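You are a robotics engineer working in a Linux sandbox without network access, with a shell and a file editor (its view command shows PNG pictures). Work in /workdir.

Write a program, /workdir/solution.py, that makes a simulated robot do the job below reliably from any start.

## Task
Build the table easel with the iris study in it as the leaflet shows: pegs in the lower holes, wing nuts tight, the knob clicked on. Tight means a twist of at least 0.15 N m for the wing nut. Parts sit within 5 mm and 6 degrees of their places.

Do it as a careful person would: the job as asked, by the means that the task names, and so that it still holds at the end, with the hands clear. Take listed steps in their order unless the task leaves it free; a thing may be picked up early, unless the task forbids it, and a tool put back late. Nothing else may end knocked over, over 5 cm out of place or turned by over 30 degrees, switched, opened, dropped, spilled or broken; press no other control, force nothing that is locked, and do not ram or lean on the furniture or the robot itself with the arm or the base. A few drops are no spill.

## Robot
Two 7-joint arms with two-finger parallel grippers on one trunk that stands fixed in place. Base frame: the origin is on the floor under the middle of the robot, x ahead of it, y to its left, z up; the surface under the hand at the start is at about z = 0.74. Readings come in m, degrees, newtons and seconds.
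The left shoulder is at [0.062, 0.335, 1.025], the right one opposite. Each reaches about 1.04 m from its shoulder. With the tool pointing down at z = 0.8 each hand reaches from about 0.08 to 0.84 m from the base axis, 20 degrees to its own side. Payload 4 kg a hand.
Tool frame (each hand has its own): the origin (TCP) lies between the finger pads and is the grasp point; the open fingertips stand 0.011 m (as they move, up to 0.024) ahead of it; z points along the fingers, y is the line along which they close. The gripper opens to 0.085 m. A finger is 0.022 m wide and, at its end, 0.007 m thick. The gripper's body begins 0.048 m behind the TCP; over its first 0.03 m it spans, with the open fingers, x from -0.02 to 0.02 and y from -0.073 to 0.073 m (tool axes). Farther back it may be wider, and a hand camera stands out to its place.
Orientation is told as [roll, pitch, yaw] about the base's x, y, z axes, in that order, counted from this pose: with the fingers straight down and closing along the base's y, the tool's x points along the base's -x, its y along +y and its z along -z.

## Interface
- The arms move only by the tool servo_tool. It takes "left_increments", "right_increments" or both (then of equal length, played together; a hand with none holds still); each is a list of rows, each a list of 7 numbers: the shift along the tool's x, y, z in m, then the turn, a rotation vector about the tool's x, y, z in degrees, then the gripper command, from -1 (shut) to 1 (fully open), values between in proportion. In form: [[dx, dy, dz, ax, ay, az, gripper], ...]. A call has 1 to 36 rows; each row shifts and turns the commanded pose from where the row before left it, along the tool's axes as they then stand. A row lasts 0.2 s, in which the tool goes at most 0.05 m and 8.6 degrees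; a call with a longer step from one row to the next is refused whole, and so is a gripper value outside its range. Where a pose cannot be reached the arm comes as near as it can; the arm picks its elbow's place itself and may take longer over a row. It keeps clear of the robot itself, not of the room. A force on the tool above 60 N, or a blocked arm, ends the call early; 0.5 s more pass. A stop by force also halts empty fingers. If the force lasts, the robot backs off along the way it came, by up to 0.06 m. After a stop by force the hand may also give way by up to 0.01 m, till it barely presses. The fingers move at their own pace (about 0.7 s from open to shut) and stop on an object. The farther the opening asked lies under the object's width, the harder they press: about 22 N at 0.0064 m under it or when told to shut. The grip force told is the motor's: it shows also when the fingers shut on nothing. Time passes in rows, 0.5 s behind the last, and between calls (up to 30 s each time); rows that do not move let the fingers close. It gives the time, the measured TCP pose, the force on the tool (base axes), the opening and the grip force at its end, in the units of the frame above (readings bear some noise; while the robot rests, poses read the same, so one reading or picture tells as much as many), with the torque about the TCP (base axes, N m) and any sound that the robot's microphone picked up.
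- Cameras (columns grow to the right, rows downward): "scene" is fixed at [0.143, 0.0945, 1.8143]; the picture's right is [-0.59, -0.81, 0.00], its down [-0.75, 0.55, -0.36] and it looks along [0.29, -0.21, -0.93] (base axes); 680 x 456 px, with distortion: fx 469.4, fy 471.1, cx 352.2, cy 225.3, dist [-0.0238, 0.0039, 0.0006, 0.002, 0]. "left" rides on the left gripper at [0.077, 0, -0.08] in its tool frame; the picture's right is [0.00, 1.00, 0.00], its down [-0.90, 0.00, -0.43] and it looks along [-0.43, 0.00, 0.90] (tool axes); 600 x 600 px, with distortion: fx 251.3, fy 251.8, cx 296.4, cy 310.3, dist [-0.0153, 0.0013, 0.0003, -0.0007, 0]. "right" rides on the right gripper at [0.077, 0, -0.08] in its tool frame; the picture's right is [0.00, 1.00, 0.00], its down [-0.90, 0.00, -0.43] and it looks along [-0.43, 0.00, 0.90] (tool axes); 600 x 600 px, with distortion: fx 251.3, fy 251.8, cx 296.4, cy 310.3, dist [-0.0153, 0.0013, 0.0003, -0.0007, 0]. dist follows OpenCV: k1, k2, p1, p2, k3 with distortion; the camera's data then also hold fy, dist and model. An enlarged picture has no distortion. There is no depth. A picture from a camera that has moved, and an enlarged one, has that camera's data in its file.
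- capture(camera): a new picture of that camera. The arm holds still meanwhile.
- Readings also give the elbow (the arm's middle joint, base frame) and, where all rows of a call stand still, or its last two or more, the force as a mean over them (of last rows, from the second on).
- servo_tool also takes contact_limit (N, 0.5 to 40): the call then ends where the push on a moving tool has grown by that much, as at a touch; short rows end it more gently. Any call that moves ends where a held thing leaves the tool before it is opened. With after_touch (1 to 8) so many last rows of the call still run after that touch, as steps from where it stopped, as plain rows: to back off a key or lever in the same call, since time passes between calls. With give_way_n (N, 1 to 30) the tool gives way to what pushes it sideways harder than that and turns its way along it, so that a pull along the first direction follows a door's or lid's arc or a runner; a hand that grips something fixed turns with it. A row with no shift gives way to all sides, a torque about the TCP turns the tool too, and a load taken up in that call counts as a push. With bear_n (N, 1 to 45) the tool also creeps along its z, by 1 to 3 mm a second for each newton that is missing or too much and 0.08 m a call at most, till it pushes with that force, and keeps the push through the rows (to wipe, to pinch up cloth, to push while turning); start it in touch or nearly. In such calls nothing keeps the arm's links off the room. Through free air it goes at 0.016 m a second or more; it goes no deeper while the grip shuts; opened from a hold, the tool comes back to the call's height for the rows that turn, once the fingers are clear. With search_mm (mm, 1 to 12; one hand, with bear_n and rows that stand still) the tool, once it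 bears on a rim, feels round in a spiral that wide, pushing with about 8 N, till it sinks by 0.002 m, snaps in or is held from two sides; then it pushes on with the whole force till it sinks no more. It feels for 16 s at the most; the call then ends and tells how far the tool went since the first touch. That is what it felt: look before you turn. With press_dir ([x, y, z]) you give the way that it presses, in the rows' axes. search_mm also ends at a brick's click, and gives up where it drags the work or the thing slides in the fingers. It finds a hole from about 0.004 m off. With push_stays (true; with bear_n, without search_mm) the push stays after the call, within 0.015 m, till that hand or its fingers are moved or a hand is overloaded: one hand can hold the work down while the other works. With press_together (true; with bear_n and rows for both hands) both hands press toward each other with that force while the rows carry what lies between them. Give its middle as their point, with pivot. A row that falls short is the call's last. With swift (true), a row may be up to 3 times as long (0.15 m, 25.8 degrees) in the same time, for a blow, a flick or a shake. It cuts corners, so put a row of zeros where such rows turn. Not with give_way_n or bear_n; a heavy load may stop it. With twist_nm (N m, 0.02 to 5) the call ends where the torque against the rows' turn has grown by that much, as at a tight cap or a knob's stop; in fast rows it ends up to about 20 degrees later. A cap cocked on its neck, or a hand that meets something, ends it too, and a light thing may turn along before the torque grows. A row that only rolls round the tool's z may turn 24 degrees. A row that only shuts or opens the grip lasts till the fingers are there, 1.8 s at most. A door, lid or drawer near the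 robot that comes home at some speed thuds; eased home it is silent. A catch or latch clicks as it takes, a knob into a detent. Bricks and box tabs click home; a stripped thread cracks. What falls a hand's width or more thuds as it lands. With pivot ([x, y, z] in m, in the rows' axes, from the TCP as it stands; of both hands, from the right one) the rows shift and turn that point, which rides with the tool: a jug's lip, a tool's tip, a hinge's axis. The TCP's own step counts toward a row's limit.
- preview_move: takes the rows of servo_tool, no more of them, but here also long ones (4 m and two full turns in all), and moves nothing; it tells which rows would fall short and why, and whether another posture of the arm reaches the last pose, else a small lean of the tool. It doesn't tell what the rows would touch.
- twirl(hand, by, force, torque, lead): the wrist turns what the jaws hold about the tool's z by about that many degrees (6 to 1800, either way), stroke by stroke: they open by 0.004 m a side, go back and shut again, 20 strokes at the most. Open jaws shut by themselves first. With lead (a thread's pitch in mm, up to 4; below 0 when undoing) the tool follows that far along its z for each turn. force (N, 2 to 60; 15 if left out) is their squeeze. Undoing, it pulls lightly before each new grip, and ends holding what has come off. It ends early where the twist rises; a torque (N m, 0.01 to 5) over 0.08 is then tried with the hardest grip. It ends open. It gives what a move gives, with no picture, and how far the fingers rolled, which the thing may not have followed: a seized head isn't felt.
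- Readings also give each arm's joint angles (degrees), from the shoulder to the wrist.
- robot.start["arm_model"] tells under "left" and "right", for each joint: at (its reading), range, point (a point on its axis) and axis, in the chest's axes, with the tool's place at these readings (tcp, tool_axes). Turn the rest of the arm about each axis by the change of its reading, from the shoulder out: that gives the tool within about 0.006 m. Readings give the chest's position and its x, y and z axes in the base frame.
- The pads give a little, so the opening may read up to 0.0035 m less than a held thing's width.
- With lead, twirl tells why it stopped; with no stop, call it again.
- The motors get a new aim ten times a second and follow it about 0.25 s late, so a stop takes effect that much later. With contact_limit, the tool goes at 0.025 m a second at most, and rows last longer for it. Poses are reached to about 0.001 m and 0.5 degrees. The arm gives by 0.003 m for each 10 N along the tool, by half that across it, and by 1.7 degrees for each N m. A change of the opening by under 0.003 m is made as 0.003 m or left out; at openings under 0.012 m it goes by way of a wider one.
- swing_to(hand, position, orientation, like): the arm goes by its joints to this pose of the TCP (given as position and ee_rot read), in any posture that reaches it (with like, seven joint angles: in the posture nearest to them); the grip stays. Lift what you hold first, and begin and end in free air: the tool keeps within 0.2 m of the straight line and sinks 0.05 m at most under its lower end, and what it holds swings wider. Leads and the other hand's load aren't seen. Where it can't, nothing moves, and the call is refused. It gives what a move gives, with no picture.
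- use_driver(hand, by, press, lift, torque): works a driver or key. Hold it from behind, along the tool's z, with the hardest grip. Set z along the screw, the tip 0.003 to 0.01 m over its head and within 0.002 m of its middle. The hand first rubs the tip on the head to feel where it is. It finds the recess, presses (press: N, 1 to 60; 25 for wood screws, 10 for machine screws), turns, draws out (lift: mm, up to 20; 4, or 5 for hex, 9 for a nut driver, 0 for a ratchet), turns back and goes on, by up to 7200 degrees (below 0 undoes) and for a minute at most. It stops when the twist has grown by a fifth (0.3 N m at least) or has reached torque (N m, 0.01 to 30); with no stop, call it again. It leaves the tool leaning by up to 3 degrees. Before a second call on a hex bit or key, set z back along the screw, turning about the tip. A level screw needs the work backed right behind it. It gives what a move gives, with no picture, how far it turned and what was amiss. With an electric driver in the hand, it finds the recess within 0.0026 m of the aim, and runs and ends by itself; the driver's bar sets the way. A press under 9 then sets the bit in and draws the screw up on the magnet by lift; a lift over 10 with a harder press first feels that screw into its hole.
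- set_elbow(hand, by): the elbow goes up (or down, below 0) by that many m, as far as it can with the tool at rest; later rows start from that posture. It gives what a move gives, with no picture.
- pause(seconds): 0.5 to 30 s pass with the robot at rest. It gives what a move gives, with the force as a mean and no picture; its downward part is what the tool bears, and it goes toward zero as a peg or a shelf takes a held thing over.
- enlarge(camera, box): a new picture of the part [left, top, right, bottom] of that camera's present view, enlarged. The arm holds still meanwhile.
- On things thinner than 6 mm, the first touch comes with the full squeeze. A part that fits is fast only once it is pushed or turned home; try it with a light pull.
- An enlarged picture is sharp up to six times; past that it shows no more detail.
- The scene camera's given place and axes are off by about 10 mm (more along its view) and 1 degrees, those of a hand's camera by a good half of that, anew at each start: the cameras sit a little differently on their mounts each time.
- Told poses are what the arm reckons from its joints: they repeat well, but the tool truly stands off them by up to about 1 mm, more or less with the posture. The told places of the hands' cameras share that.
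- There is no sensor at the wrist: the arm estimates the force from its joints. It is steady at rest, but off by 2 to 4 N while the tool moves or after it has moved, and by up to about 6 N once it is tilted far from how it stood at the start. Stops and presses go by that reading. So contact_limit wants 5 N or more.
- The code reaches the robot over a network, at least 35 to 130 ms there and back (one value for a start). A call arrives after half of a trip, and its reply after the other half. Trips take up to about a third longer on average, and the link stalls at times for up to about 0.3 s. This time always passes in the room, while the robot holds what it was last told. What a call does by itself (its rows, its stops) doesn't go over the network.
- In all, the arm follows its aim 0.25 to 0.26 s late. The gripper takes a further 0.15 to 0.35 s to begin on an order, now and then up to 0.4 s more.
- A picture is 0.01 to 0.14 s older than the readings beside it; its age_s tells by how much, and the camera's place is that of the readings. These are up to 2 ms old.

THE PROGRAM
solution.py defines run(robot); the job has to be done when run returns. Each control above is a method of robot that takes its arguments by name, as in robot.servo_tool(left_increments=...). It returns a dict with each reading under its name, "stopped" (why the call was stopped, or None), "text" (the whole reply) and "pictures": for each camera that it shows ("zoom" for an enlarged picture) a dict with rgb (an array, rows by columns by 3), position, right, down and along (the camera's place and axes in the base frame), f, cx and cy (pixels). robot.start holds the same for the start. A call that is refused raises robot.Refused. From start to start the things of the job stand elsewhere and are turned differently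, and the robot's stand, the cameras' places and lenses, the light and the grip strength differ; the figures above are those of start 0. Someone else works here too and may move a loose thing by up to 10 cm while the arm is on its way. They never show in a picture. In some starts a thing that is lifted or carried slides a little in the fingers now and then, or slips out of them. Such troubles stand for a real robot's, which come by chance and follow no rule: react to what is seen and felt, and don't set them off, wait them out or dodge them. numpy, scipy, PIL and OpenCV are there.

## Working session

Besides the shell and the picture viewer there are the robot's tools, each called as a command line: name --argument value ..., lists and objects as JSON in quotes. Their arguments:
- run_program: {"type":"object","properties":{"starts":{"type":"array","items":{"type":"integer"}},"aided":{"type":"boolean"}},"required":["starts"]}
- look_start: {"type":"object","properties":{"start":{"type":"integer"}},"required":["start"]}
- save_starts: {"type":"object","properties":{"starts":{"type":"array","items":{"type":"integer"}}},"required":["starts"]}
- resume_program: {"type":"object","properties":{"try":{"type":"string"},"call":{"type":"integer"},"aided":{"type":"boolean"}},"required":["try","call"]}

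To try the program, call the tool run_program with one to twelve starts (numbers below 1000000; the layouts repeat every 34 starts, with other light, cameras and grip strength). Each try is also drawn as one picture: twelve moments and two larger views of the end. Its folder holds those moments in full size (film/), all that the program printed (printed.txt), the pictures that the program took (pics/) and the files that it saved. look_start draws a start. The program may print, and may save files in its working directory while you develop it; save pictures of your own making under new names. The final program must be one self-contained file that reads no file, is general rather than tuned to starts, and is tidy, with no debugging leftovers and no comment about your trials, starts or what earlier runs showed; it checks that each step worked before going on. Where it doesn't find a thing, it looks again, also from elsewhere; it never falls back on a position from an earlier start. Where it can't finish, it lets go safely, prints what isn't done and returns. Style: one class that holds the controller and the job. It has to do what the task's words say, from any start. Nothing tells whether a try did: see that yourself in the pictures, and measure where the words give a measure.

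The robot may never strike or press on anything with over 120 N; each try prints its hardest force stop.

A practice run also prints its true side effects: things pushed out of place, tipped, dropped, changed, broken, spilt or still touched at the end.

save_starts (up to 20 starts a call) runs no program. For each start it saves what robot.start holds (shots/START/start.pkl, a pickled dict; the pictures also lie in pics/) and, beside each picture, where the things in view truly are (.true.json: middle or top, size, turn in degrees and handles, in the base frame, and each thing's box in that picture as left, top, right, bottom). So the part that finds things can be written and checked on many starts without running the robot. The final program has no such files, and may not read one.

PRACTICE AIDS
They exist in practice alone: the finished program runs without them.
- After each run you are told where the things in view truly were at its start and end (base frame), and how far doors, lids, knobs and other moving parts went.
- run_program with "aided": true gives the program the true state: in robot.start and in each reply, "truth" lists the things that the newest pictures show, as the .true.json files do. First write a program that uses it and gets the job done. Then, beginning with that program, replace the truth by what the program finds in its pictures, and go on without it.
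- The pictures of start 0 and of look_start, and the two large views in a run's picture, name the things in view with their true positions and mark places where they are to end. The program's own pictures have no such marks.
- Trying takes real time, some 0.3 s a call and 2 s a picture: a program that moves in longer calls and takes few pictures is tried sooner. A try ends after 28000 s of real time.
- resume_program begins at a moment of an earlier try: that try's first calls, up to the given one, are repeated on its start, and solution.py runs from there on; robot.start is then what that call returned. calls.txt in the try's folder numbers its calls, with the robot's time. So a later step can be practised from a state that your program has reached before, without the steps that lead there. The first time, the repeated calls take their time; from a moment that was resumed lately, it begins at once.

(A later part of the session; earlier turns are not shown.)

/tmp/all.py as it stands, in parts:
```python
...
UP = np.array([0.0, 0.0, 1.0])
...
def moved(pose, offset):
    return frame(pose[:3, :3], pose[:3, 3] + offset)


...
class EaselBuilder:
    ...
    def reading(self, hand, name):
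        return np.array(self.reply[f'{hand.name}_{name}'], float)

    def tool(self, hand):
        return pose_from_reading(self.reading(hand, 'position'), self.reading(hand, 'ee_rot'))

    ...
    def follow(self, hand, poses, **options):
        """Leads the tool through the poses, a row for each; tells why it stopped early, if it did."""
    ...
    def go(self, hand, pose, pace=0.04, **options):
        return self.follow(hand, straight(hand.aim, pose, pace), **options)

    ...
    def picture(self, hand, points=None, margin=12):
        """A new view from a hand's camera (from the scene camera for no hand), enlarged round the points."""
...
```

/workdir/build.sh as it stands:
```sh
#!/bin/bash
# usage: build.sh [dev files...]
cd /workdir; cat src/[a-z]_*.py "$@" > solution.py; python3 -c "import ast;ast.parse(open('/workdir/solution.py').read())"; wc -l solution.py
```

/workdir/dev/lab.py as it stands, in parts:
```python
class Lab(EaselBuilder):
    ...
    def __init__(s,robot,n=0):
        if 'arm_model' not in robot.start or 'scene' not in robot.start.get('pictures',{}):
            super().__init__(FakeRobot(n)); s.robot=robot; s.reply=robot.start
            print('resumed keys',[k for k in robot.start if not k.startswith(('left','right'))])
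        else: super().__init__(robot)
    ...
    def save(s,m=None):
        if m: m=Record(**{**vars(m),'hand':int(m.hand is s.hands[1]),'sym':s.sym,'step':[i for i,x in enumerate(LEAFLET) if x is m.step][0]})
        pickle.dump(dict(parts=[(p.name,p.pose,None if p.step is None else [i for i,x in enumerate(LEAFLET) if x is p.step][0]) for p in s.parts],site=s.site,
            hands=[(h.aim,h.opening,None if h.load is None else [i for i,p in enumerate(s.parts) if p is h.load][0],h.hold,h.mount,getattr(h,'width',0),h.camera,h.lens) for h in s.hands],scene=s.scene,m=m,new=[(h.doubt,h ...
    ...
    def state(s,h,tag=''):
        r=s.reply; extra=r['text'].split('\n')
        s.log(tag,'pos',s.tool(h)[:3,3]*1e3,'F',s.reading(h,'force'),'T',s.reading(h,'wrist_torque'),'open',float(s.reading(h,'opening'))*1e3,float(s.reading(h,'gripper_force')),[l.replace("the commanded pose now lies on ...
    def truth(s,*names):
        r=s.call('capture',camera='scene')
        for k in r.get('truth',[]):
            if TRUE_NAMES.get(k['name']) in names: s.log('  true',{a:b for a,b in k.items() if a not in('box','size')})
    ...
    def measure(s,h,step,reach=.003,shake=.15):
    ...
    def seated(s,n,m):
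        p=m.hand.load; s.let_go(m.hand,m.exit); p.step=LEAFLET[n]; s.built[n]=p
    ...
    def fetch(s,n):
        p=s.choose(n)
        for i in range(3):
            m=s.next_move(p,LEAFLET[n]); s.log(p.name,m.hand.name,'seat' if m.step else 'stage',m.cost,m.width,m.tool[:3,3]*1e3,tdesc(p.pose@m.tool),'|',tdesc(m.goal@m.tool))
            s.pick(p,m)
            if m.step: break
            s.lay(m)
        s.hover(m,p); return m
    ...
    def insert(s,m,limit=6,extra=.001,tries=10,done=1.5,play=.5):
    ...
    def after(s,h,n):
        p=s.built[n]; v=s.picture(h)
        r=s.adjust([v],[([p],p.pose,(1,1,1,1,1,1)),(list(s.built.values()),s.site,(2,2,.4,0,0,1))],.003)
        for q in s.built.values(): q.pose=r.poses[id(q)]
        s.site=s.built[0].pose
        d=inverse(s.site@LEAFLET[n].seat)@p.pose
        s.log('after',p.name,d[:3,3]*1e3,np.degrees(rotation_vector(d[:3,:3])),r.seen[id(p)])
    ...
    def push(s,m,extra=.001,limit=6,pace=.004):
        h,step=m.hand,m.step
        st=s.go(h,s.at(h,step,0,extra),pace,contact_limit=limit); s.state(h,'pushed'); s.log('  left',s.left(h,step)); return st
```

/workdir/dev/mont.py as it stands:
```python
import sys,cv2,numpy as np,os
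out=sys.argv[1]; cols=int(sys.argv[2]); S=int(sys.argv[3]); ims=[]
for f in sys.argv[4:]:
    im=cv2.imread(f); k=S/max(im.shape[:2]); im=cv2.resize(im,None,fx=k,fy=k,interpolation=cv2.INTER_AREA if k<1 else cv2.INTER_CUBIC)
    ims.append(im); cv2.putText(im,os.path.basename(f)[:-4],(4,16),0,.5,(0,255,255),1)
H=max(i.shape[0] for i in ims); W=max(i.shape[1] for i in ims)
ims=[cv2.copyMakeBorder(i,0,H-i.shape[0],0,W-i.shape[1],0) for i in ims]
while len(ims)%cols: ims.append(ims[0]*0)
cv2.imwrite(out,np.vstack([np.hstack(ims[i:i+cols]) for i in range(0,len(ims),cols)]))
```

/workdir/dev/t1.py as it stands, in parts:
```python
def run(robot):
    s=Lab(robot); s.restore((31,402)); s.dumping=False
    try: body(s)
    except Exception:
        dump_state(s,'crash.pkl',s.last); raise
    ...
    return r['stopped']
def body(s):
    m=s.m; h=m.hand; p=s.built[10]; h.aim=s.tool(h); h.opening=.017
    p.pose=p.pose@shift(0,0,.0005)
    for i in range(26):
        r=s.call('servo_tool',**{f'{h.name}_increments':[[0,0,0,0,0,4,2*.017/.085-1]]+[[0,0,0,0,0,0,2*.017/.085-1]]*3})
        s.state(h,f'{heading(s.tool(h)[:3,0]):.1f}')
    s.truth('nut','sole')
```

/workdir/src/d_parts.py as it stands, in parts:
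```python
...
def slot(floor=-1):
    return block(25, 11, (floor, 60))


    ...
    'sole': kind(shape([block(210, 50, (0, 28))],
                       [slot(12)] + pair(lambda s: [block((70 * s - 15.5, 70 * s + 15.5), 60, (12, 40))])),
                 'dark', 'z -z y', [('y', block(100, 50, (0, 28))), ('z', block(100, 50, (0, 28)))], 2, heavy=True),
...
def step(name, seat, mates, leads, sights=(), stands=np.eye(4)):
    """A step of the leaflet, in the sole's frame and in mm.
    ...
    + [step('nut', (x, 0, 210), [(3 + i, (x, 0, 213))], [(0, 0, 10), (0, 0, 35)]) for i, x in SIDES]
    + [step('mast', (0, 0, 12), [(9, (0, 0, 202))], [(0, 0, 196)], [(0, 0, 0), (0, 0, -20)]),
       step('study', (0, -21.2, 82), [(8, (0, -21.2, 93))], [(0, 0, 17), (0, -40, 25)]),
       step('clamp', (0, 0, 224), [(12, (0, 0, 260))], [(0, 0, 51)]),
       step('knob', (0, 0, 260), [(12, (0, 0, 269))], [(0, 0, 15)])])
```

resume_program --try "031_start0" --call 400 --aided true

```text
start 0: the program ran to its end; ended at 684 s after 27 calls; force stops 0; side effects: easel nut1 is still touched; easel rail does not stay where it was left; picture: runs/032_start0/film.png
truly, at the start (base frame, m): weighted easel sole middle [0.485, -0.125, 0.754], turned -90.0 degrees; easel foot middle [0.414, 0.034, 0.766], turned 82.0 degrees; easel upright middle [0.514, 0.099, 0.749], turned -90.0 degrees; ledge peg middle [0.286, -0.081, 0.747], turned -109.0 degrees; easel foot middle [0.636, -0.227, 0.766], turned -174.0 degrees; easel upright middle [0.473, -0.322, 0.749], turned -108.0 degrees; ledge peg middle [0.331, -0.154, 0.747], turned -92.0 degrees; picture ledge middle [0.597, -0.527, 0.748], turned -55.0 degrees; top rail middle [0.325, -0.37, 0.746], turned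 79.0 degrees; easel mast middle [0.487, 0.135, 0.752], turned -178.0 degrees; iris study middle [0.635, -0.021, 0.819], turned -99.0 degrees; picture clamp middle [0.386, -0.092, 0.749], turned -3.0 degrees; brush trough middle [0.468, 0.185, 0.748], turned 178.0 degrees; wing nut middle [0.553, -0.205, 0.746], turned -150.0 degrees; wing nut middle [0.286, -0.156, 0.746], turned -89.0 degrees; mast knob middle [0.42, -0.214, 0.748], turned -109.0 degrees
truly, at the end (base frame, m): weighted easel sole middle [0.486, -0.125, 0.754], turned -90.0 degrees; easel foot middle [0.481, -0.055, 0.766], turned -91.0 degrees; easel upright middle [0.485, -0.055, 0.853], turned -93.0 degrees; easel foot middle [0.481, -0.195, 0.766], turned -90.0 degrees; easel upright middle [0.485, -0.195, 0.853], turned -90.0 degrees; picture ledge middle [0.474, -0.125, 0.824], turned -90.0 degrees; top rail middle [0.485, -0.123, 0.936], turned 89.0 degrees; easel mast middle [0.487, 0.135, 0.752], turned -178.0 degrees; iris study middle [0.635, -0.021, 0.819], turned -99.0 degrees; picture clamp middle [0.34, -0.019, 0.749], turned 0.0 degrees; brush trough middle [0.42, -0.124, 0.768], turned 90.0 degrees; wing nut middle [0.699, 0.079, 0.746], turned -160.0 degrees; wing nut middle [0.485, -0.054, 0.951], turned -93.0 degrees; mast knob middle [0.559, 0.022, 0.748], turned -80.0 degrees; picture rack middle [0.635, -0.021, 0.752], turned -99.0 degrees; easel leaflet middle [0.819, -0.296, 0.873], turned -94.0 degrees
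09 -0.18  0.15] open 17.6 1.2 []
[657] -60.3 pos [484.3 -55.2 968.5] F [ 0.2  1.1 -0.1] T [-0.12  0.03  0.1 ] open 17.6 1.3 []
[658] -64.6 pos [484.2 -55.1 968.5] F [-0.1  0.2  0.6] T [-0.06  0.02 -0.01] open 17.6 0.9 []
[660] -68.5 pos [484.2 -55.  968.5] F [-0.3 -0.1  0.2] T [ 0.07 -0.04 -0.03] open 18.0 1.1 []
[661] -72.4 pos [484.2 -55.  968.5] F [-0.1  1.3 -0.4] T [-0.11 -0.07  0.03] open 18.0 2.1 []
[663] -76.3 pos [484.3 -55.  968.5] F [ 0.2  2.3 -0.4] T [-0.24 -0.02  0.06] open 18.4 2.3 []
[664] -80.4 pos [484.3 -54.9 968.5] F [0.8 1.5 0.2] T [-0.15  0.04  0.06] open 18.4 2.7 []
[666] -84.1 pos [484.3 -54.9 968.5] F [ 1.7  1.2 -1. ] T [-0.12  0.13  0.07] open 18.8 2.7 []
[667] -88.3 pos [484.3 -54.8 968.4] F [ 1.7  1.5 -0.4] T [-0.12  0.14  0.1 ] open 19.2 3.6 []
[668] -92.0 pos [484.4 -54.8 968.4] F [ 0.9  2.3 -0.2] T [-0.26  0.09  0.16] open 19.2 4.3 []
[670] -96.0 pos [484.4 -54.8 968.4] F [ 1.   1.3 -1. ] T [-0.16  0.13  0.2 ] open 19.6 4.4 []
[671] -100.2 pos [484.1 -54.8 968.5] F [ 0.8  2.7 -0.8] T [-0.08 -0.06  0.24] open 20.0 5.3 []
[673] -104.1 pos [484.3 -54.8 968.5] F [0.  1.9 0.8] T [-0.14 -0.06  0.27] open 20.4 5.4 []
[674] -108.0 pos [484.1 -54.8 968.5] F [0.4 2.4 0.2] T [-0.02 -0.06  0.33] open 20.4 6.2 []
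[676] -112.8 pos [484.1 -55.7 968.6] F [ 0.5  0.  -1.1] T [0.01 0.08 0.05] open 19.2 0.5 ['stopped in row 4 (left hand): the held thing left the tool; the commanded pose is now the measured one']
[678] -116.3 pos [484.3 -55.4 968.6] F [ 0.6  0.5 -1. ] T [ 0.11 -0.01  0.07] open 19.6 3.4 []
[680] -120.8 pos [483.8 -56.4 968.3] F [ 0.6  0.5 -0.6] T [ 0.01  0.08 -0.01] open 26.8 0.4 ['stopped in row 4 (left hand): the held thing left the tool; the commanded pose is now the measured one']
[682] -123.6 pos [484.3 -56.  968.4] F [ 2.1  0.1 -0.5] T [0.12 0.11 0.5 ] open 18.4 21.1 []
[683] -127.7 pos [484.3 -56.1 968.5] F [ 1.5 -0.8 -0.6] T [0.18 0.05 0.56] open 18.0 20.3 []
[684] -132.6 pos [483.9 -56.4 968.3] F [ 1.8 -2.  -0.6] T [0.18 0.15 0.21] open 21.2 9.0 ['stopped in row 3 (left hand): the held thing left the tool; the commanded pose is now the measured one']
[684]   true {'name': 'weighted easel sole', 'centre': [0.486, -0.125, 0.754], 'yaw': -90.0, 'tilt': 0, 'foot_top_z': [0.74, 0.768]}
[684]   true {'name': 'wing nut', 'centre': [0.699, 0.079, 0.746], 'yaw': -160.0, 'tilt': 90, 'foot_top_z': [0.735, 0.757]}
[684]   true {'name': 'wing nut', 'centre': [0.485, -0.054, 0.951], 'yaw': -93.0, 'tilt': 0, 'foot_top_z': [0.942, 0.96]}
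```

```bash
cd /workdir && cut -c1-140 runs/032_start0/printed.txt | head -12; cat runs/032_start0/calls.txt | tail -3; grep -o "'taken'.*" runs/032_start0/printed.txt | head -2
```

```text
resumed keys ['stopped', 'text', 'time', 'chest position', 'chest axes', 'truth', 'pictures', 'arm_model']
[647] -32.5 pos [484.4 -55.1 968.6] F [-0.8  0.3 -1.9] T [-0.07 -0.18 -0.06] open 17.2 0.3 []
[648] -36.5 pos [484.4 -55.3 968.6] F [-0.8  0.2 -1.6] T [-0.09 -0.14 -0.07] open 17.2 0.6 []
[650] -40.3 pos [484.4 -55.3 968.6] F [ 0.5 -0.5 -1. ] T [-0.02  0.04 -0.06] open 17.2 0.4 []
[651] -44.3 pos [484.2 -55.4 968.6] F [ 0.5  1.  -0.3] T [-0.19  0.   -0.06] open 17.2 0.9 []
[652] -48.3 pos [484.4 -55.2 968.5] F [-0.1  1.3 -0.3] T [-0.23 -0.08  0.02] open 17.2 0.8 []
[654] -52.4 pos [484.4 -55.2 968.5] F [-0.7  1.4 -1. ] T [-0.18 -0.13  0.08] open 17.2 1.2 []
[656] -56.4 pos [484.3 -55.2 968.5] F [-1.   1.2 -0.1] T [-0.09 -0.18  0.15] open 17.6 1.2 []
[657] -60.3 pos [484.3 -55.2 968.5] F [ 0.2  1.1 -0.1] T [-0.12  0.03  0.1 ] open 17.6 1.3 []
[658] -64.6 pos [484.2 -55.1 968.5] F [-0.1  0.2  0.6] T [-0.06  0.02 -0.01] open 17.6 0.9 []
[660] -68.5 pos [484.2 -55.  968.5] F [-0.3 -0.1  0.2] T [ 0.07 -0.04 -0.03] open 18.0 1.1 []
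[661] -72.4 pos [484.2 -55.  968.5] F [-0.1  1.3 -0.4] T [-0.11 -0.07  0.03] open 18.0 2.1 []
425 683.3 s servo_tool
426 684.2 s servo_tool
427 684.3 s capture
```

```bash
cd /workdir
python3 - <<'EOF'
s=open('/workdir/dev/t1.py').read()
s=s[:s.index('def body')]+'''def body(s):
    m=s.m; h=m.hand; h.aim=s.tool(h)
    s.go(h,moved(h.aim,.07*UP),.02)
    m=s.fetch(12); s.save(m); h=m.hand
    s.insert(m,tries=1)
    s.measure(h,m.step); s.picture(h); s.save(m)
'''
open('/workdir/dev/t1.py','w').write(s)
EOF
./build.sh dev/aid.py dev/lab.py dev/t1.py
```

```text
1484 solution.py
```

resume_program --try "031_start0" --call 402

```text
start 0: the program ran to its end; ended at 686 s after 20 calls; force stops 0; side effects: easel mast is still touched; picture: runs/033_start0/film.png
truly, at the start (base frame, m): weighted easel sole middle [0.485, -0.125, 0.754], turned -90.0 degrees; easel foot middle [0.414, 0.034, 0.766], turned 82.0 degrees; easel upright middle [0.514, 0.099, 0.749], turned -90.0 degrees; ledge peg middle [0.286, -0.081, 0.747], turned -109.0 degrees; easel foot middle [0.636, -0.227, 0.766], turned -174.0 degrees; easel upright middle [0.473, -0.322, 0.749], turned -108.0 degrees; ledge peg middle [0.331, -0.154, 0.747], turned -92.0 degrees; picture ledge middle [0.597, -0.527, 0.748], turned -55.0 degrees; top rail middle [0.325, -0.37, 0.746], turned 79.0 degrees; easel mast middle [0.487, 0.135, 0.752], turned -178.0 degrees; iris study middle [0.635, -0.021, 0.819], turned -99.0 degrees; picture clamp middle [0.386, -0.092, 0.749], turned -3.0 degrees; brush trough middle [0.468, 0.185, 0.748], turned 178.0 degrees; wing nut middle [0.553, -0.205, 0.746], turned -150.0 degrees; wing nut middle [0.286, -0.156, 0.746], turned -89.0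 degrees; mast knob middle [0.42, -0.214, 0.748], turned -109.0 degrees
truly, at the end (base frame, m): weighted easel sole middle [0.486, -0.125, 0.754], turned -90.0 degrees; easel foot middle [0.48, -0.055, 0.766], turned -91.0 degrees; easel upright middle [0.485, -0.055, 0.853], turned -92.0 degrees; easel foot middle [0.482, -0.194, 0.766], turned -90.0 degrees; easel upright middle [0.487, -0.194, 0.852], turned -90.0 degrees; picture ledge middle [0.475, -0.125, 0.824], turned -90.0 degrees; top rail middle [0.487, -0.124, 0.936], turned 90.0 degrees; easel mast middle [0.486, -0.125, 0.879], turned -90.0 degrees; iris study middle [0.635, -0.021, 0.819], turned -99.0 degrees; picture clamp middle [0.34, -0.019, 0.749], turned 0.0 degrees; brush trough middle [0.42, -0.124, 0.768], turned 91.0 degrees; wing nut middle [0.699, 0.079, 0.746], turned -160.0 degrees; wing nut middle [0.485, -0.055, 0.951], turned -57.0 degrees; mast knob middle [0.559, 0.022, 0.748], turned -80.0 degrees; picture rack middle [0.635, -0.021, 0.752], turned -99.0 degrees; easel leaflet middle [0.819, -0.296, 0.873], turned -94.0 degrees
resumed keys ['stopped', 'text', 'time', 'chest position', 'chest axes', 'pictures', 'arm_model']
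[650] mast left seat 2.83 0.01 [ 16.74   0.   222.15] (0.583,0.137,0.769) tilt 30 dir -178 camup -0.5 | (0.486,-0.108,0.975) tilt 61 dir -89 camup 0.9
[657] look mast [-3.26  0.12  0.09  6.47] 198 0.91
[662] grip pos [580.5 137.3 768.8] F [ 0.4  2.  -0.1] T [-0.24  0.05  0.2 ] open 10.0 21.5 []
[664] lifted pos [579.5 137.1 838.6] F [ 1.1  0.1 -1.2] T [-0.01  0.13 -0.01] open 10.0 22.2 []
[671] measure mast [-0.22  0.21 -0.11 -0.2  -6.08  0.54  0.    0.08  0.1  -0.02 -0.   -3.73] [('mas', 167, 0.91), ('sol', 36, 0.0), ('rai', 64, 1.0)] cpu 0.19
[671]    mates [[4.08, -1.06, -195.81]]
[672] saved 414
[672] measure mast [-0.18  0.01  0.11 -0.1  -0.24  0.3  -1.35 -0.73 -0.05 -0.33 -0.3  -0.83] [('mas', 164, 0.85), ('sol', 40, 0.85), ('foo', 6, 0.5), ('rai', 62, 0.97)] cpu 0.19
[672]    mates [[-2.62, -2.19, -195.73]]
[672]   off [ -2.55  -2.05 195.59] d [0. 0.]
[686] pushed pos [ 485.8 -108.8  974.3] F [-2.3 -0.1 -1.2] T [-0.04 -0.34  0.32] open 10.0 22.2 []
[686]   left [ 0.64 -0.46] -0.73 [-0.06  0.15  0.14  0.14]
[686] measure mast [-0.2   0.02 -0.03  1.61  0.83 -0.74 -0.2   0.28 -0.33 -0.16 -0.09  2.21] [('mas', 142, 0.65), ('foo', 11, 0.36), ('led', 23, 1.0), ('rai', 88, 0.95), ('tro', 35, 1.0)] cpu 0.2
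[686]    mates [[-1.3, 0.69, 0.63]]
[686] saved 422
```

```bash
cd /workdir && python3 dev/mont.py /tmp/m.png 3 600 runs/033_start0/fit00[234].png; python3 - <<'EOF'
s=open('/workdir/dev/t1.py').read()
s=s[:s.index('def body')].replace('(31,402)','(33,422)')+'''def body(s):
    m=s.m; h=m.hand
    s.push(m,extra=.012); s.truth('mast')
    s.seated(12,m); s.truth('mast'); s.after(h,12)
    m=s.fetch(13); s.save(m); h=m.hand
    s.insert(m,tries=2,extra=.003)
    s.measure(h,m.step); s.picture(h); s.truth('study');s.save(m)
'''
open('/workdir/dev/t1.py','w').write(s)
EOF
./build.sh dev/aid.py dev/lab.py dev/t1.py
```

```text
1485 solution.py
```

View /tmp/m.png

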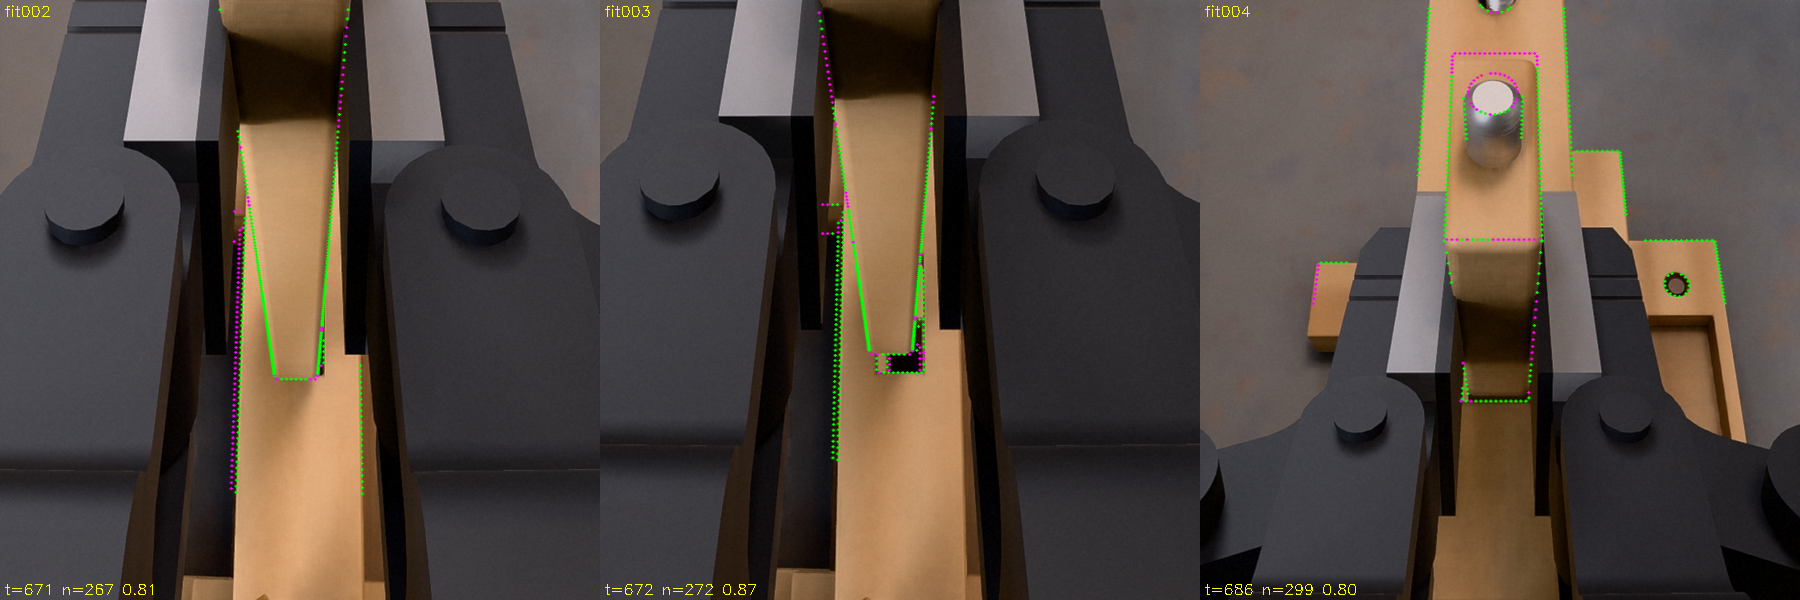

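resume_program --try "033_start0" --call 422 --aided true

```text
start 0: the program ran to its end; ended at 716 s after 24 calls; force stops 0; side effects: easel study is still touched; picture: runs/034_start0/film.png
truly, at the start (base frame, m): weighted easel sole middle [0.485, -0.125, 0.754], turned -90.0 degrees; easel foot middle [0.414, 0.034, 0.766], turned 82.0 degrees; easel upright middle [0.514, 0.099, 0.749], turned -90.0 degrees; ledge peg middle [0.286, -0.081, 0.747], turned -109.0 degrees; easel foot middle [0.636, -0.227, 0.766], turned -174.0 degrees; easel upright middle [0.473, -0.322, 0.749], turned -108.0 degrees; ledge peg middle [0.331, -0.154, 0.747], turned -92.0 degrees; picture ledge middle [0.597, -0.527, 0.748], turned -55.0 degrees; top rail middle [0.325, -0.37, 0.746], turned 79.0 degrees; easel mast middle [0.487, 0.135, 0.752], turned -178.0 degrees; iris study middle [0.635, -0.021, 0.819], turned -99.0 degrees; picture clamp middle [0.386, -0.092, 0.749], turned -3.0 degrees; brush trough middle [0.468, 0.185, 0.748], turned 178.0 degrees; wing nut middle [0.553, -0.205, 0.746], turned -150.0 degrees; wing nut middle [0.286, -0.156, 0.746], turned -89.0 degrees; mast knob middle [0.42, -0.214, 0.748], turned -109.0 degrees
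truly, at the end (base frame, m): weighted easel sole middle [0.486, -0.125, 0.754], turned -90.0 degrees; easel foot middle [0.48, -0.055, 0.766], turned -91.0 degrees; easel upright middle [0.485, -0.055, 0.853], turned -92.0 degrees; easel foot middle [0.482, -0.194, 0.766], turned -90.0 degrees; easel upright middle [0.487, -0.194, 0.852], turned -89.0 degrees; picture ledge middle [0.475, -0.125, 0.824], turned -89.0 degrees; top rail middle [0.487, -0.124, 0.936], turned 91.0 degrees; easel mast middle [0.486, -0.124, 0.876], turned -90.0 degrees; iris study middle [0.465, -0.124, 0.895], turned -90.0 degrees; picture clamp middle [0.34, -0.019, 0.749], turned 0.0 degrees; brush trough middle [0.42, -0.125, 0.768], turned 91.0 degrees; wing nut middle [0.699, 0.079, 0.746], turned -160.0 degrees; wing nut middle [0.484, -0.055, 0.951], turned -56.0 degrees; mast knob middle [0.559, 0.022, 0.748], turned -80.0 degrees; picture rack middle [0.635, -0.021, 0.752], turned -99.0 degrees; easel leaflet middle [0.819, -0.296, 0.873], turned -94.0 degrees
resumed keys ['stopped', 'text', 'time', 'chest position', 'chest axes', 'taken', 'truth', 'pictures', 'arm_model']
[688] pushed pos [ 486.2 -108.9  971.1] F [-2.6  0.4 -0.8] T [-0.23 -0.32  0.28] open 10.0 21.6 ['stopped in row 3 (left hand): touch; ']
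[688]   left [-2.88  0.34 -3.6 ]
[688]   true {'name': 'easel mast', 'centre': [0.486, -0.125, 0.877], 'yaw': -90.0, 'tilt': 0, 'foot_top_z': [0.748, 1.005]}
[690]   true {'name': 'easel mast', 'centre': [0.486, -0.124, 0.876], 'yaw': -90.0, 'tilt': 0, 'foot_top_z': [0.748, 1.005]}
[690] after mast [ 2.22  0.69 -3.46] [   1.11    0.01 -179.91] (29, 0.8620689655172413)
[690] study left seat 1.25 0.01 [-38.29   0.   153.31] (0.642,0.015,0.899) tilt 15 dir -99 camup 0.3 | (0.464,-0.088,0.975) tilt 15 dir -89 camup 0.3
[693] look study [-1.53  1.86  0.28  6.56] 147 1.0
[698] grip pos [640.1  16.6 899.7] F [ 1.  -0.6 -0.4] T [0.15 0.1  0.1 ] open 12.0 22.1 []
[700] lifted pos [640.   16.2 969.8] F [-0.5 -0.1 -2.8] T [ 0.04 -0.11 -0.17] open 12.0 22.0 []
[707] measure study [ 0.02  0.28 -0.07 -0.48  7.96 -0.51 -0.78 -0.67  0.67  0.4   1.   -3.67] [('stu', 140, 0.96), ('led', 90, 0.98), ('tro', 525, 0.88), ('mas', 91, 0.52)] cpu 0.28
[707]    mates [[-3.59, -2.01, -18.03]]
[709] saved 438
[709] measure study [ 0.01 -0.01 -0.06  0.01 -1.03 -0.02 -0.1   0.24 -0.06  0.52 -0.02 -0.08] [('stu', 140, 0.95), ('led', 91, 0.92), ('tro', 525, 0.89), ('mas', 96, 0.57)] cpu 0.28
[709]    mates [[-0.3, 0.01, -16.94]]
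[709]   off [ 0.23 -0.62 16.96] d [0. 0.]
[715] pushed pos [463.5 -86.5 976. ] F [ 0.   0.5 -0.1] T [-0.03  0.    0.09] open 12.0 21.6 ['stopped in row 5 (left hand): touch; ']
[715]   left [-0.09 -0.12] 0.17 [-0.49  0.39 -0.5   0.39]
[715] measure study [-0.03 -0.    0.13  0.07  2.88 -0.36  0.06 -0.37  0.1   0.42  0.09  0.46] [('stu', 141, 0.96), ('led', 87, 0.95), ('tro', 544, 0.9), ('mas', 35, 0.74)] cpu 0.28
[715]    mates [[-0.01, -0.7, 0.02]]
[715]   true {'name': 'iris study', 'centre': [0.465, -0.124, 0.895], 'yaw': -90.0, 'tilt': 1, 'foot_top_z': [0.822, 0.969]}
[715] saved 446
```

```bash
cd /workdir && python3 - <<'EOF'
s=open('src/d_parts.py').read()
s=s.replace("[slot(12)] + pair","[slot(8)] + pair")
s=s.replace("step('mast', (0, 0, 12), [(9, (0, 0, 202))], [(0, 0, 196)]","step('mast', (0, 0, 8), [(9, (0, 0, 202))], [(0, 0, 200)]")
s=s.replace("step('clamp', (0, 0, 224), [(12, (0, 0, 260))], [(0, 0, 51)])","step('clamp', (0, 0, 224), [(12, (0, 0, 256))], [(0, 0, 47)])")
s=s.replace("step('knob', (0, 0, 260), [(12, (0, 0, 269))], [(0, 0, 15)])","step('knob', (0, 0, 256), [(12, (0, 0, 265))], [(0, 0, 15)])")
open('src/d_parts.py','w').write(s)
s=open('/workdir/dev/t1.py').read()
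s=s[:s.index('def body')].replace('(33,422)','(34,446)')+'''def body(s):
    m=s.m; h=m.hand
    s.seated(13,m); s.truth('study'); s.after(h,13)
    m=s.fetch(14); s.save(m); h=m.hand
    s.insert(m,tries=3,extra=.003)
    s.measure(h,m.step); s.seated(14,m); s.truth('study','clamp'); s.after(h,14)
    m=s.fetch(15); s.save(m); h=m.hand
    s.insert(m,tries=1,extra=.003)
    s.measure(h,m.step); s.picture(h); s.truth('knob');s.save(m)
'''
open('/workdir/dev/t1.py','w').write(s)
EOF
./build.sh dev/aid.py dev/lab.py dev/t1.py
```

```text
1487 solution.py
```

resume_program --try "034_start0" --call 446 --aided true

```text
start 0: the program crashed; ended at 715 s after 0 calls; force stops 0; side effects: easel study is still touched; picture: runs/035_start0/film.png
truly, at the start (base frame, m): weighted easel sole middle [0.485, -0.125, 0.754], turned -90.0 degrees; easel foot middle [0.414, 0.034, 0.766], turned 82.0 degrees; easel upright middle [0.514, 0.099, 0.749], turned -90.0 degrees; ledge peg middle [0.286, -0.081, 0.747], turned -109.0 degrees; easel foot middle [0.636, -0.227, 0.766], turned -174.0 degrees; easel upright middle [0.473, -0.322, 0.749], turned -108.0 degrees; ledge peg middle [0.331, -0.154, 0.747], turned -92.0 degrees; picture ledge middle [0.597, -0.527, 0.748], turned -55.0 degrees; top rail middle [0.325, -0.37, 0.746], turned 79.0 degrees; easel mast middle [0.487, 0.135, 0.752], turned -178.0 degrees; iris study middle [0.635, -0.021, 0.819], turned -99.0 degrees; picture clamp middle [0.386, -0.092, 0.749], turned -3.0 degrees; brush trough middle [0.468, 0.185, 0.748], turned 178.0 degrees; wing nut middle [0.553, -0.205, 0.746], turned -150.0 degrees; wing nut middle [0.286, -0.156, 0.746], turned -89.0 degrees; mast knob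 middle [0.42, -0.214, 0.748], turned -109.0 degrees
truly, at the end (base frame, m): weighted easel sole middle [0.486, -0.125, 0.754], turned -90.0 degrees; easel foot middle [0.48, -0.055, 0.766], turned -91.0 degrees; easel upright middle [0.485, -0.055, 0.853], turned -92.0 degrees; easel foot middle [0.482, -0.194, 0.766], turned -90.0 degrees; easel upright middle [0.487, -0.194, 0.852], turned -89.0 degrees; picture ledge middle [0.475, -0.125, 0.824], turned -89.0 degrees; top rail middle [0.487, -0.124, 0.936], turned 91.0 degrees; easel mast middle [0.486, -0.124, 0.876], turned -90.0 degrees; iris study middle [0.465, -0.124, 0.895], turned -90.0 degrees; picture clamp middle [0.34, -0.019, 0.749], turned 0.0 degrees; brush trough middle [0.42, -0.125, 0.768], turned 91.0 degrees; wing nut middle [0.699, 0.079, 0.746], turned -160.0 degrees; wing nut middle [0.484, -0.055, 0.951], turned -56.0 degrees; picture rack middle [0.635, -0.021, 0.752], turned -99.0 degrees; easel leaflet middle [0.819, -0.296, 0.873], turned -94.0 degrees
Traceback (most recent call last):
  File "solution.py", line 1462, in run
    s=Lab(robot); s.restore((34,446)); s.dumping=False
  File "solution.py", line 1279, in __init__
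    else: super().__init__(robot)
          ~~~~~~~~~~~~~~~~^^^^^^^
  File "solution.py", line 745, in __init__
    hand.lens = make_view(robot.start['pictures'][hand.name], hand.name)
                          ~~~~~~~~~~~~~~~~~~~~~~~^^^^^^^^^^^
KeyError: 'left'
```

```bash
cd /workdir && sed -i "s/if 'arm_model' not in robot.start or 'scene' not in robot.start.get('pictures',{}):/if 'arm_model' not in robot.start or len(robot.start.get('pictures',{}))<3:/" dev/lab.py && ./build.sh dev/aid.py dev/lab.py dev/t1.py
```

```text
1487 solution.py
```

resume_program --try "034_start0" --call 446 --aided true

```text
start 0: the program ran to its end; ended at 774 s after 43 calls; force stops 0; side effects: easel knob is still touched; picture: runs/036_start0/film.png
truly, at the start (base frame, m): weighted easel sole middle [0.485, -0.125, 0.754], turned -90.0 degrees; easel foot middle [0.414, 0.034, 0.766], turned 82.0 degrees; easel upright middle [0.514, 0.099, 0.749], turned -90.0 degrees; ledge peg middle [0.286, -0.081, 0.747], turned -109.0 degrees; easel foot middle [0.636, -0.227, 0.766], turned -174.0 degrees; easel upright middle [0.473, -0.322, 0.749], turned -108.0 degrees; ledge peg middle [0.331, -0.154, 0.747], turned -92.0 degrees; picture ledge middle [0.597, -0.527, 0.748], turned -55.0 degrees; top rail middle [0.325, -0.37, 0.746], turned 79.0 degrees; easel mast middle [0.487, 0.135, 0.752], turned -178.0 degrees; iris study middle [0.635, -0.021, 0.819], turned -99.0 degrees; picture clamp middle [0.386, -0.092, 0.749], turned -3.0 degrees; brush trough middle [0.468, 0.185, 0.748], turned 178.0 degrees; wing nut middle [0.553, -0.205, 0.746], turned -150.0 degrees; wing nut middle [0.286, -0.156, 0.746], turned -89.0 degrees; mast knob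 middle [0.42, -0.214, 0.748], turned -109.0 degrees
truly, at the end (base frame, m): weighted easel sole middle [0.486, -0.125, 0.754], turned -90.0 degrees; easel foot middle [0.48, -0.055, 0.766], turned -91.0 degrees; easel upright middle [0.484, -0.055, 0.853], turned -91.0 degrees; easel foot middle [0.482, -0.194, 0.766], turned -89.0 degrees; easel upright middle [0.487, -0.194, 0.852], turned -89.0 degrees; picture ledge middle [0.475, -0.125, 0.824], turned -89.0 degrees; top rail middle [0.486, -0.124, 0.936], turned 91.0 degrees; easel mast middle [0.486, -0.124, 0.877], turned -89.0 degrees; iris study middle [0.465, -0.123, 0.895], turned -89.0 degrees; picture clamp middle [0.475, -0.123, 0.972], turned -89.0 degrees; brush trough middle [0.42, -0.124, 0.768], turned 91.0 degrees; wing nut middle [0.699, 0.079, 0.746], turned -160.0 degrees; wing nut middle [0.483, -0.055, 0.951], turned -56.0 degrees; mast knob middle [0.486, -0.124, 1.01], turned -91.0 degrees; picture rack middle [0.635, -0.021, 0.752], turned -99.0 degrees; easel leaflet middle [0.819, -0.296, 0.873], turned -94.0 degrees
 51, 1.0)] cpu 0.24
[741]    mates [[-0.37, -0.01, -46.35]]
[741]   off [ 0.31 -0.03 46.36] d [0. 0.]
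[748] pushed pos [ 474.9 -131.8  987.3] F [-0.3 -1.3  3.7] T [ 0.06 -0.04  0.15] open 47.2 21.9 []
[748]   left [-0.27  0.52] -1.41 [-0.41  0.66  0.49  0.56]
[748] measure clamp [ 0.01 -0.02  0.03 -0.02  0.64 -0.01 -0.04 -0.17 -0.2  -0.1   0.09  0.3 ] [('cla', 152, 0.82), ('foo', 21, 0.95), ('upr', 8, 0.88), ('rai', 43, 0.93), ('mas', 71, 0.49), ('tro', 32, 0.81), ('stu', 31, 1.0)] cpu 0.21
[748]    mates [[0.27, -0.5, 1.55]]
[752]   true {'name': 'iris study', 'centre': [0.465, -0.123, 0.895], 'yaw': -89.0, 'tilt': 0, 'foot_top_z': [0.821, 0.968]}
[752]   true {'name': 'picture clamp', 'centre': [0.475, -0.123, 0.972], 'yaw': -90.0, 'tilt': 5, 'foot_top_z': [0.961, 0.983]}
[752] after clamp [-0.98  0.91 -0.74] [-0.2  -0.68 -0.39] (57, 0.7894736842105263)
[752] knob right seat 0.85 0.02 [ 0.   -0.   26.11] (0.560,0.020,0.767) tilt 0 dir 130 camup 0.0 | (0.485,-0.125,1.022) tilt 0 dir -64 camup -0.0
[755] look knob [-0.97  0.47  0.04  9.98] 101 0.64
[760] grip pos [559.   20.2 767.5] F [-0.4 -0.5 -0.1] T [ 0.06 -0.02 -0.02] open 22.0 21.4 []
[761] lifted pos [558.5  20.  837.1] F [-1.5  0.   0.1] T [-0.02 -0.2   0.02] open 22.0 21.9 []
[765] measure knob [  0.89  -0.52  -1.24   2.19 -10.82  -0.11   0.61   0.36   0.03   0.44  -1.2   -2.66] [('kno', 87, 0.66), ('foo', 63, 0.97), ('rai', 48, 0.29), ('mas', 41, 0.83), ('tro', 23, 1.0), ('stu', 14, 1.0), ('cla', 181, 0.7)] cpu 0.24
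[765]    mates [[-0.46, 1.37, -16.32]]
[766] saved 480
[766] measure knob [ 0.05  0.01  0.03 -0.25 -3.94  0.07  0.06 -0.03 -0.13  0.31 -0.3   0.16] [('kno', 87, 0.61), ('foo', 63, 0.95), ('rai', 47, 0.38), ('mas', 37, 0.81), ('tro', 19, 0.95), ('stu', 14, 0.93), ('cla', 176, 0.62)] cpu 0.24
[766]    mates [[-0.29, -0.16, -14.92]]
[766]   off [ 0.12  0.36 14.64] d [0. 0.]
[773] pushed pos [ 486.6 -125.2 1024.4] F [-1.9 -0.2  0. ] T [ 0.07 -0.3   0.09] open 22.0 21.5 ['stopped in row 5 (right hand): touch; ']
[773]   left [-0.5  0.3] 2.15 [-0.09  0.61  0.01  0.41]
[774] measure knob [ 0.07 -0.03 -0.   -0.61 -4.84 -0.22  0.02 -0.   -0.02  0.22 -0.29  1.31] [('kno', 84, 0.58), ('foo', 61, 0.97), ('upr', 8, 0.38), ('rai', 50, 0.7), ('mas', 28, 0.82), ('tro', 19, 1.0), ('stu', 23, 0.65), ('cla', 180, 0.67)] cpu 0.23
[774]    mates [[-0.44, 0.55, -7.04]]
[774]   true {'name': 'mast knob', 'centre': [0.486, -0.124, 1.01], 'yaw': -91.0, 'tilt': 0, 'foot_top_z': [1.002, 1.018]}
[774] saved 489
```

```bash
cd /workdir && head -20 runs/036_start0/printed.txt | cut -c1-330; python3 dev/mont.py /tmp/m.png 4 480 runs/036_start0/fit*.png
```

```text
resumed keys ['stopped', 'text', 'time', 'chest position', 'chest axes', 'taken', 'truth', 'pictures', 'arm_model']
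[718]   true {'name': 'iris study', 'centre': [0.466, -0.123, 0.895], 'yaw': -89.0, 'tilt': 0, 'foot_top_z': [0.821, 0.969]}
[718] after study [-0.48  0.87 -0.3 ] [-0.22 -0.85 -0.22] (52, 0.9423076923076923)
[718] clamp right seat 0.6 0.05 [  7.   -11.5   23.41] (0.348,-0.020,0.764) tilt 0 dir -0 camup -0.0 | (0.474,-0.133,0.988) tilt 0 dir 39 camup 0.0
[728] look clamp [ 0.05 -0.8   0.01 -3.95] 352 0.93
[734] grip pos [347.9 -21.  764.1] F [-0.5 -1.   1.7] T [ 0.19 -0.03  0.02] open 47.2 22.1 []
[736] lifted pos [347.8 -20.6 833.9] F [-1.8 -1.4 -1.1] T [ 0.17 -0.16  0.15] open 47.2 21.2 []
[740] measure clamp [ -0.    -0.28  -0.33   0.81  -7.88   6.77   1.06   0.39   0.12   0.7   -1.3  -11.9 ] [('cla', 354, 0.7), ('foo', 38, 1.0), ('rai', 74, 0.76), ('mas', 23, 1.0), ('tro', 149, 0.97), ('stu', 52, 0.81)] cpu 0.23
[740]    mates [[-0.16, 0.18, -46.54]]
[741] saved 461
[741] measure clamp [-0.02 -0.01  0.04  0.24  0.24  0.65  0.05 -0.02  0.28  0.06 -0.14 -0.3 ] [('cla', 346, 0.75), ('foo', 40, 0.97), ('rai', 53, 0.79), ('mas', 23, 0.96), ('tro', 146, 0.98), ('stu', 51, 1.0)] cpu 0.24
[741]    mates [[-0.37, -0.01, -46.35]]
[741]   off [ 0.31 -0.03 46.36] d [0. 0.]
[748] pushed pos [ 474.9 -131.8  987.3] F [-0.3 -1.3  3.7] T [ 0.06 -0.04  0.15] open 47.2 21.9 []
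[748]   left [-0.27  0.52] -1.41 [-0.41  0.66  0.49  0.56]
[748] measure clamp [ 0.01 -0.02  0.03 -0.02  0.64 -0.01 -0.04 -0.17 -0.2  -0.1   0.09  0.3 ] [('cla', 152, 0.82), ('foo', 21, 0.95), ('upr', 8, 0.88), ('rai', 43, 0.93), ('mas', 71, 0.49), ('tro', 32, 0.81), ('stu', 31, 1.0)] cpu 0.21
[748]    mates [[0.27, -0.5, 1.55]]
[752]   true {'name': 'iris study', 'centre': [0.465, -0.123, 0.895], 'yaw': -89.0, 'tilt': 0, 'foot_top_z': [0.821, 0.968]}
[752]   true {'name': 'picture clamp', 'centre': [0.475, -0.123, 0.972], 'yaw': -90.0, 'tilt': 5, 'foot_top_z': [0.961, 0.983]}
[752] after clamp [-0.98  0.91 -0.74] [-0.2  -0.68 -0.39] (57, 0.7894736842105263)
```

View /tmp/m.png

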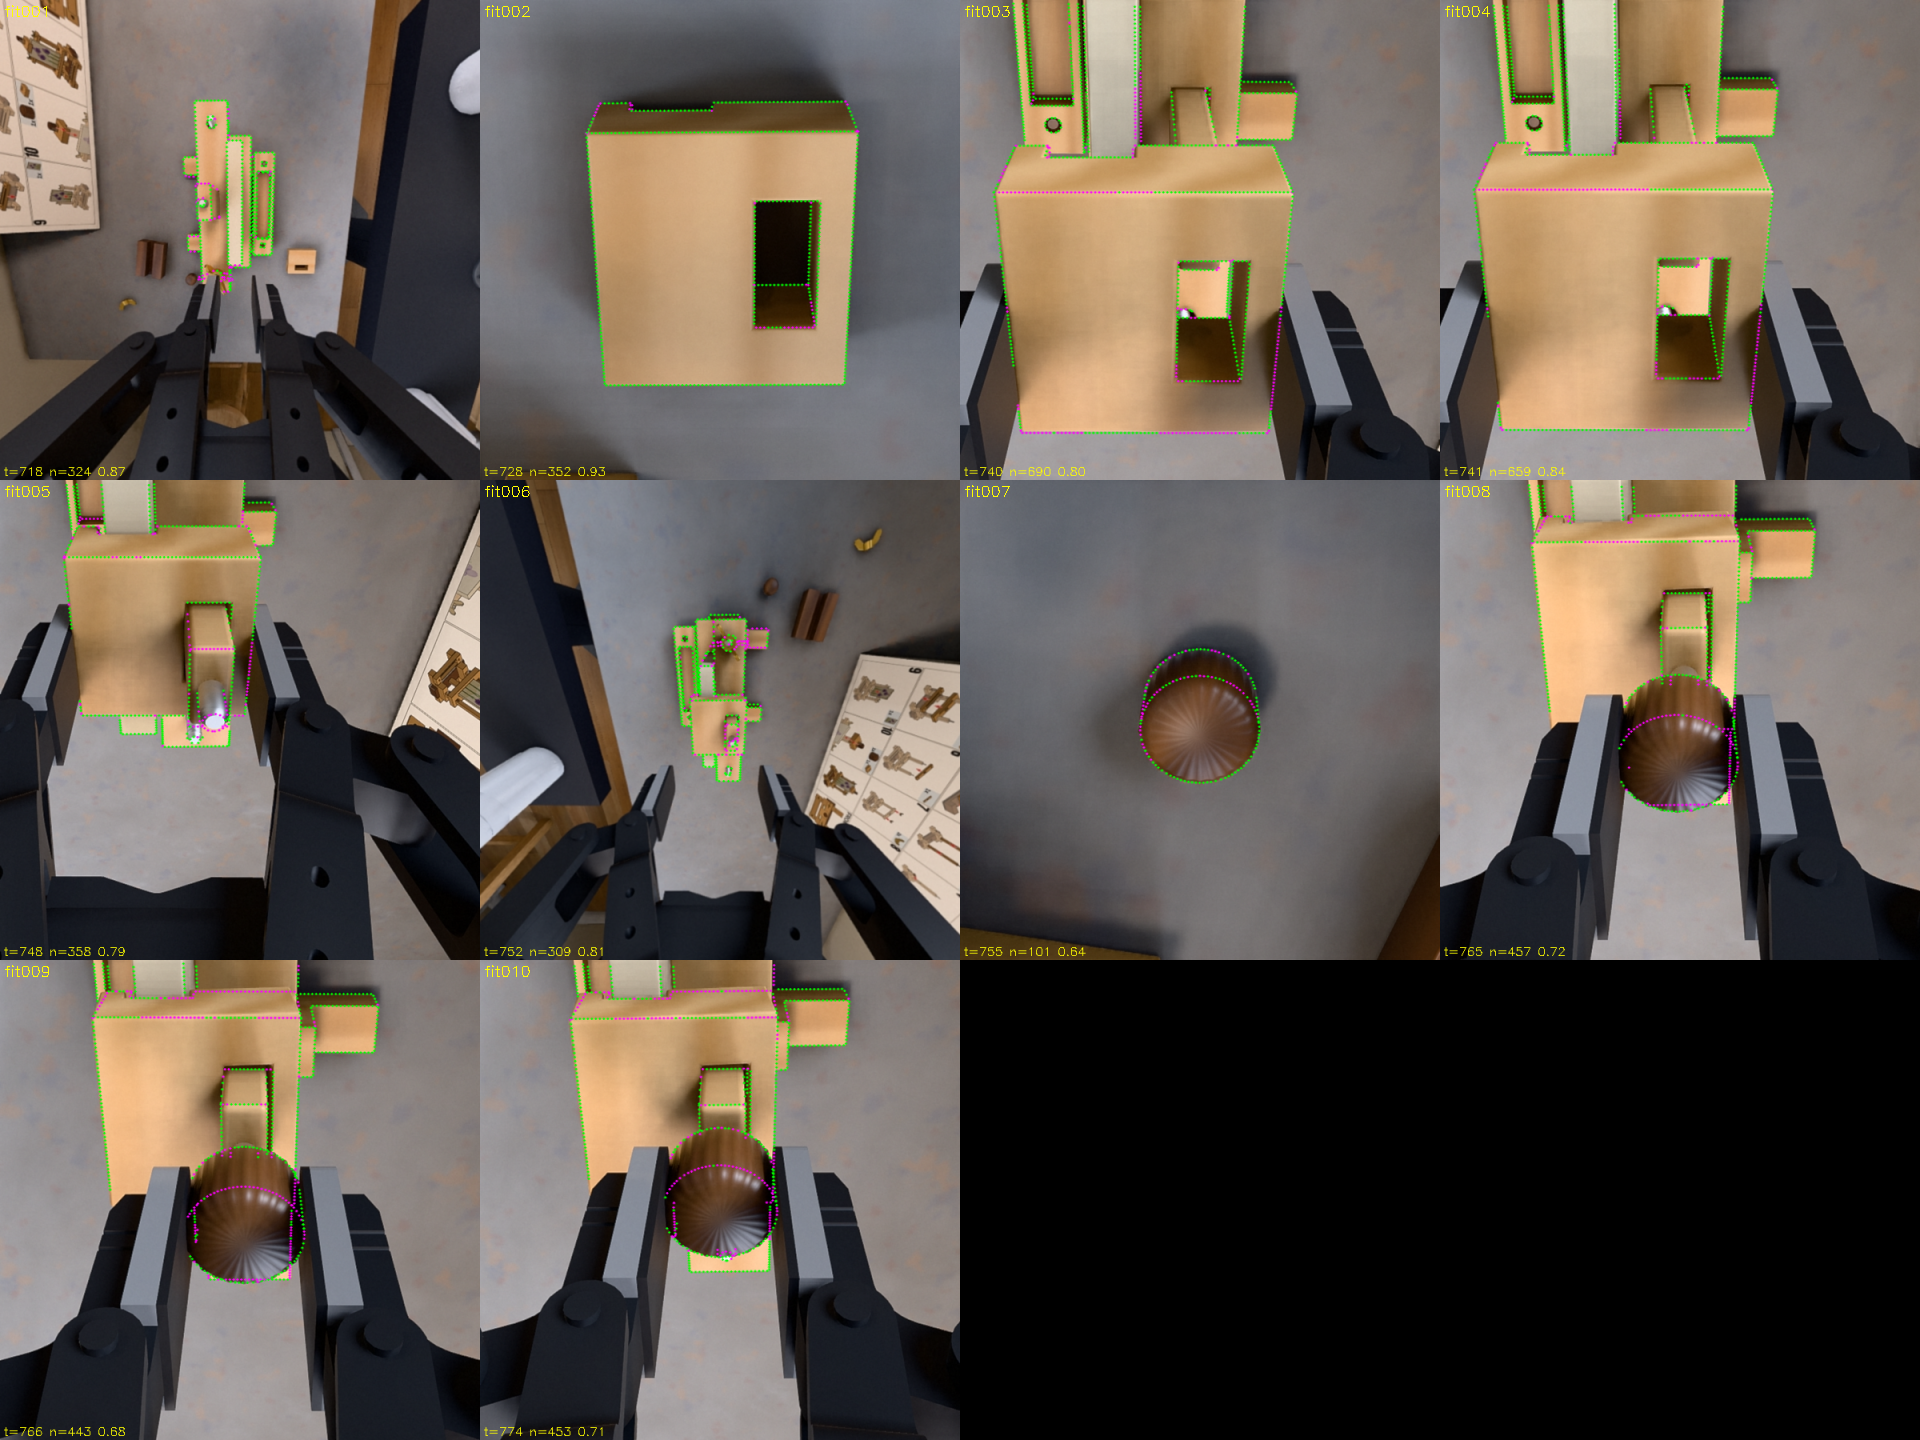

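```bash
cd /workdir && python3 - <<'EOF'
s=open('/workdir/dev/t1.py').read()
s=s[:s.index('def body')].replace('(34,446)','(36,489)')+'''def body(s):
    m=s.m; h=m.hand
    for i in range(12):
        st=s.follow(h,[moved(h.aim,-.0015*UP)]*3); s.state(h,'step'); print([k for k in s.reply if not k.startswith(('left','right','chest'))]); s.truth('knob')
        if s.reading(h,'force')[2]>28: break
    s.go(h,moved(h.aim,.006*UP)); s.state(h,'back')
    s.seated(15,m); s.truth('knob','clamp','mast')
'''
open('/workdir/dev/t1.py','w').write(s)
EOF
./build.sh dev/aid.py dev/lab.py dev/t1.py
```

```text
1485 solution.py
```

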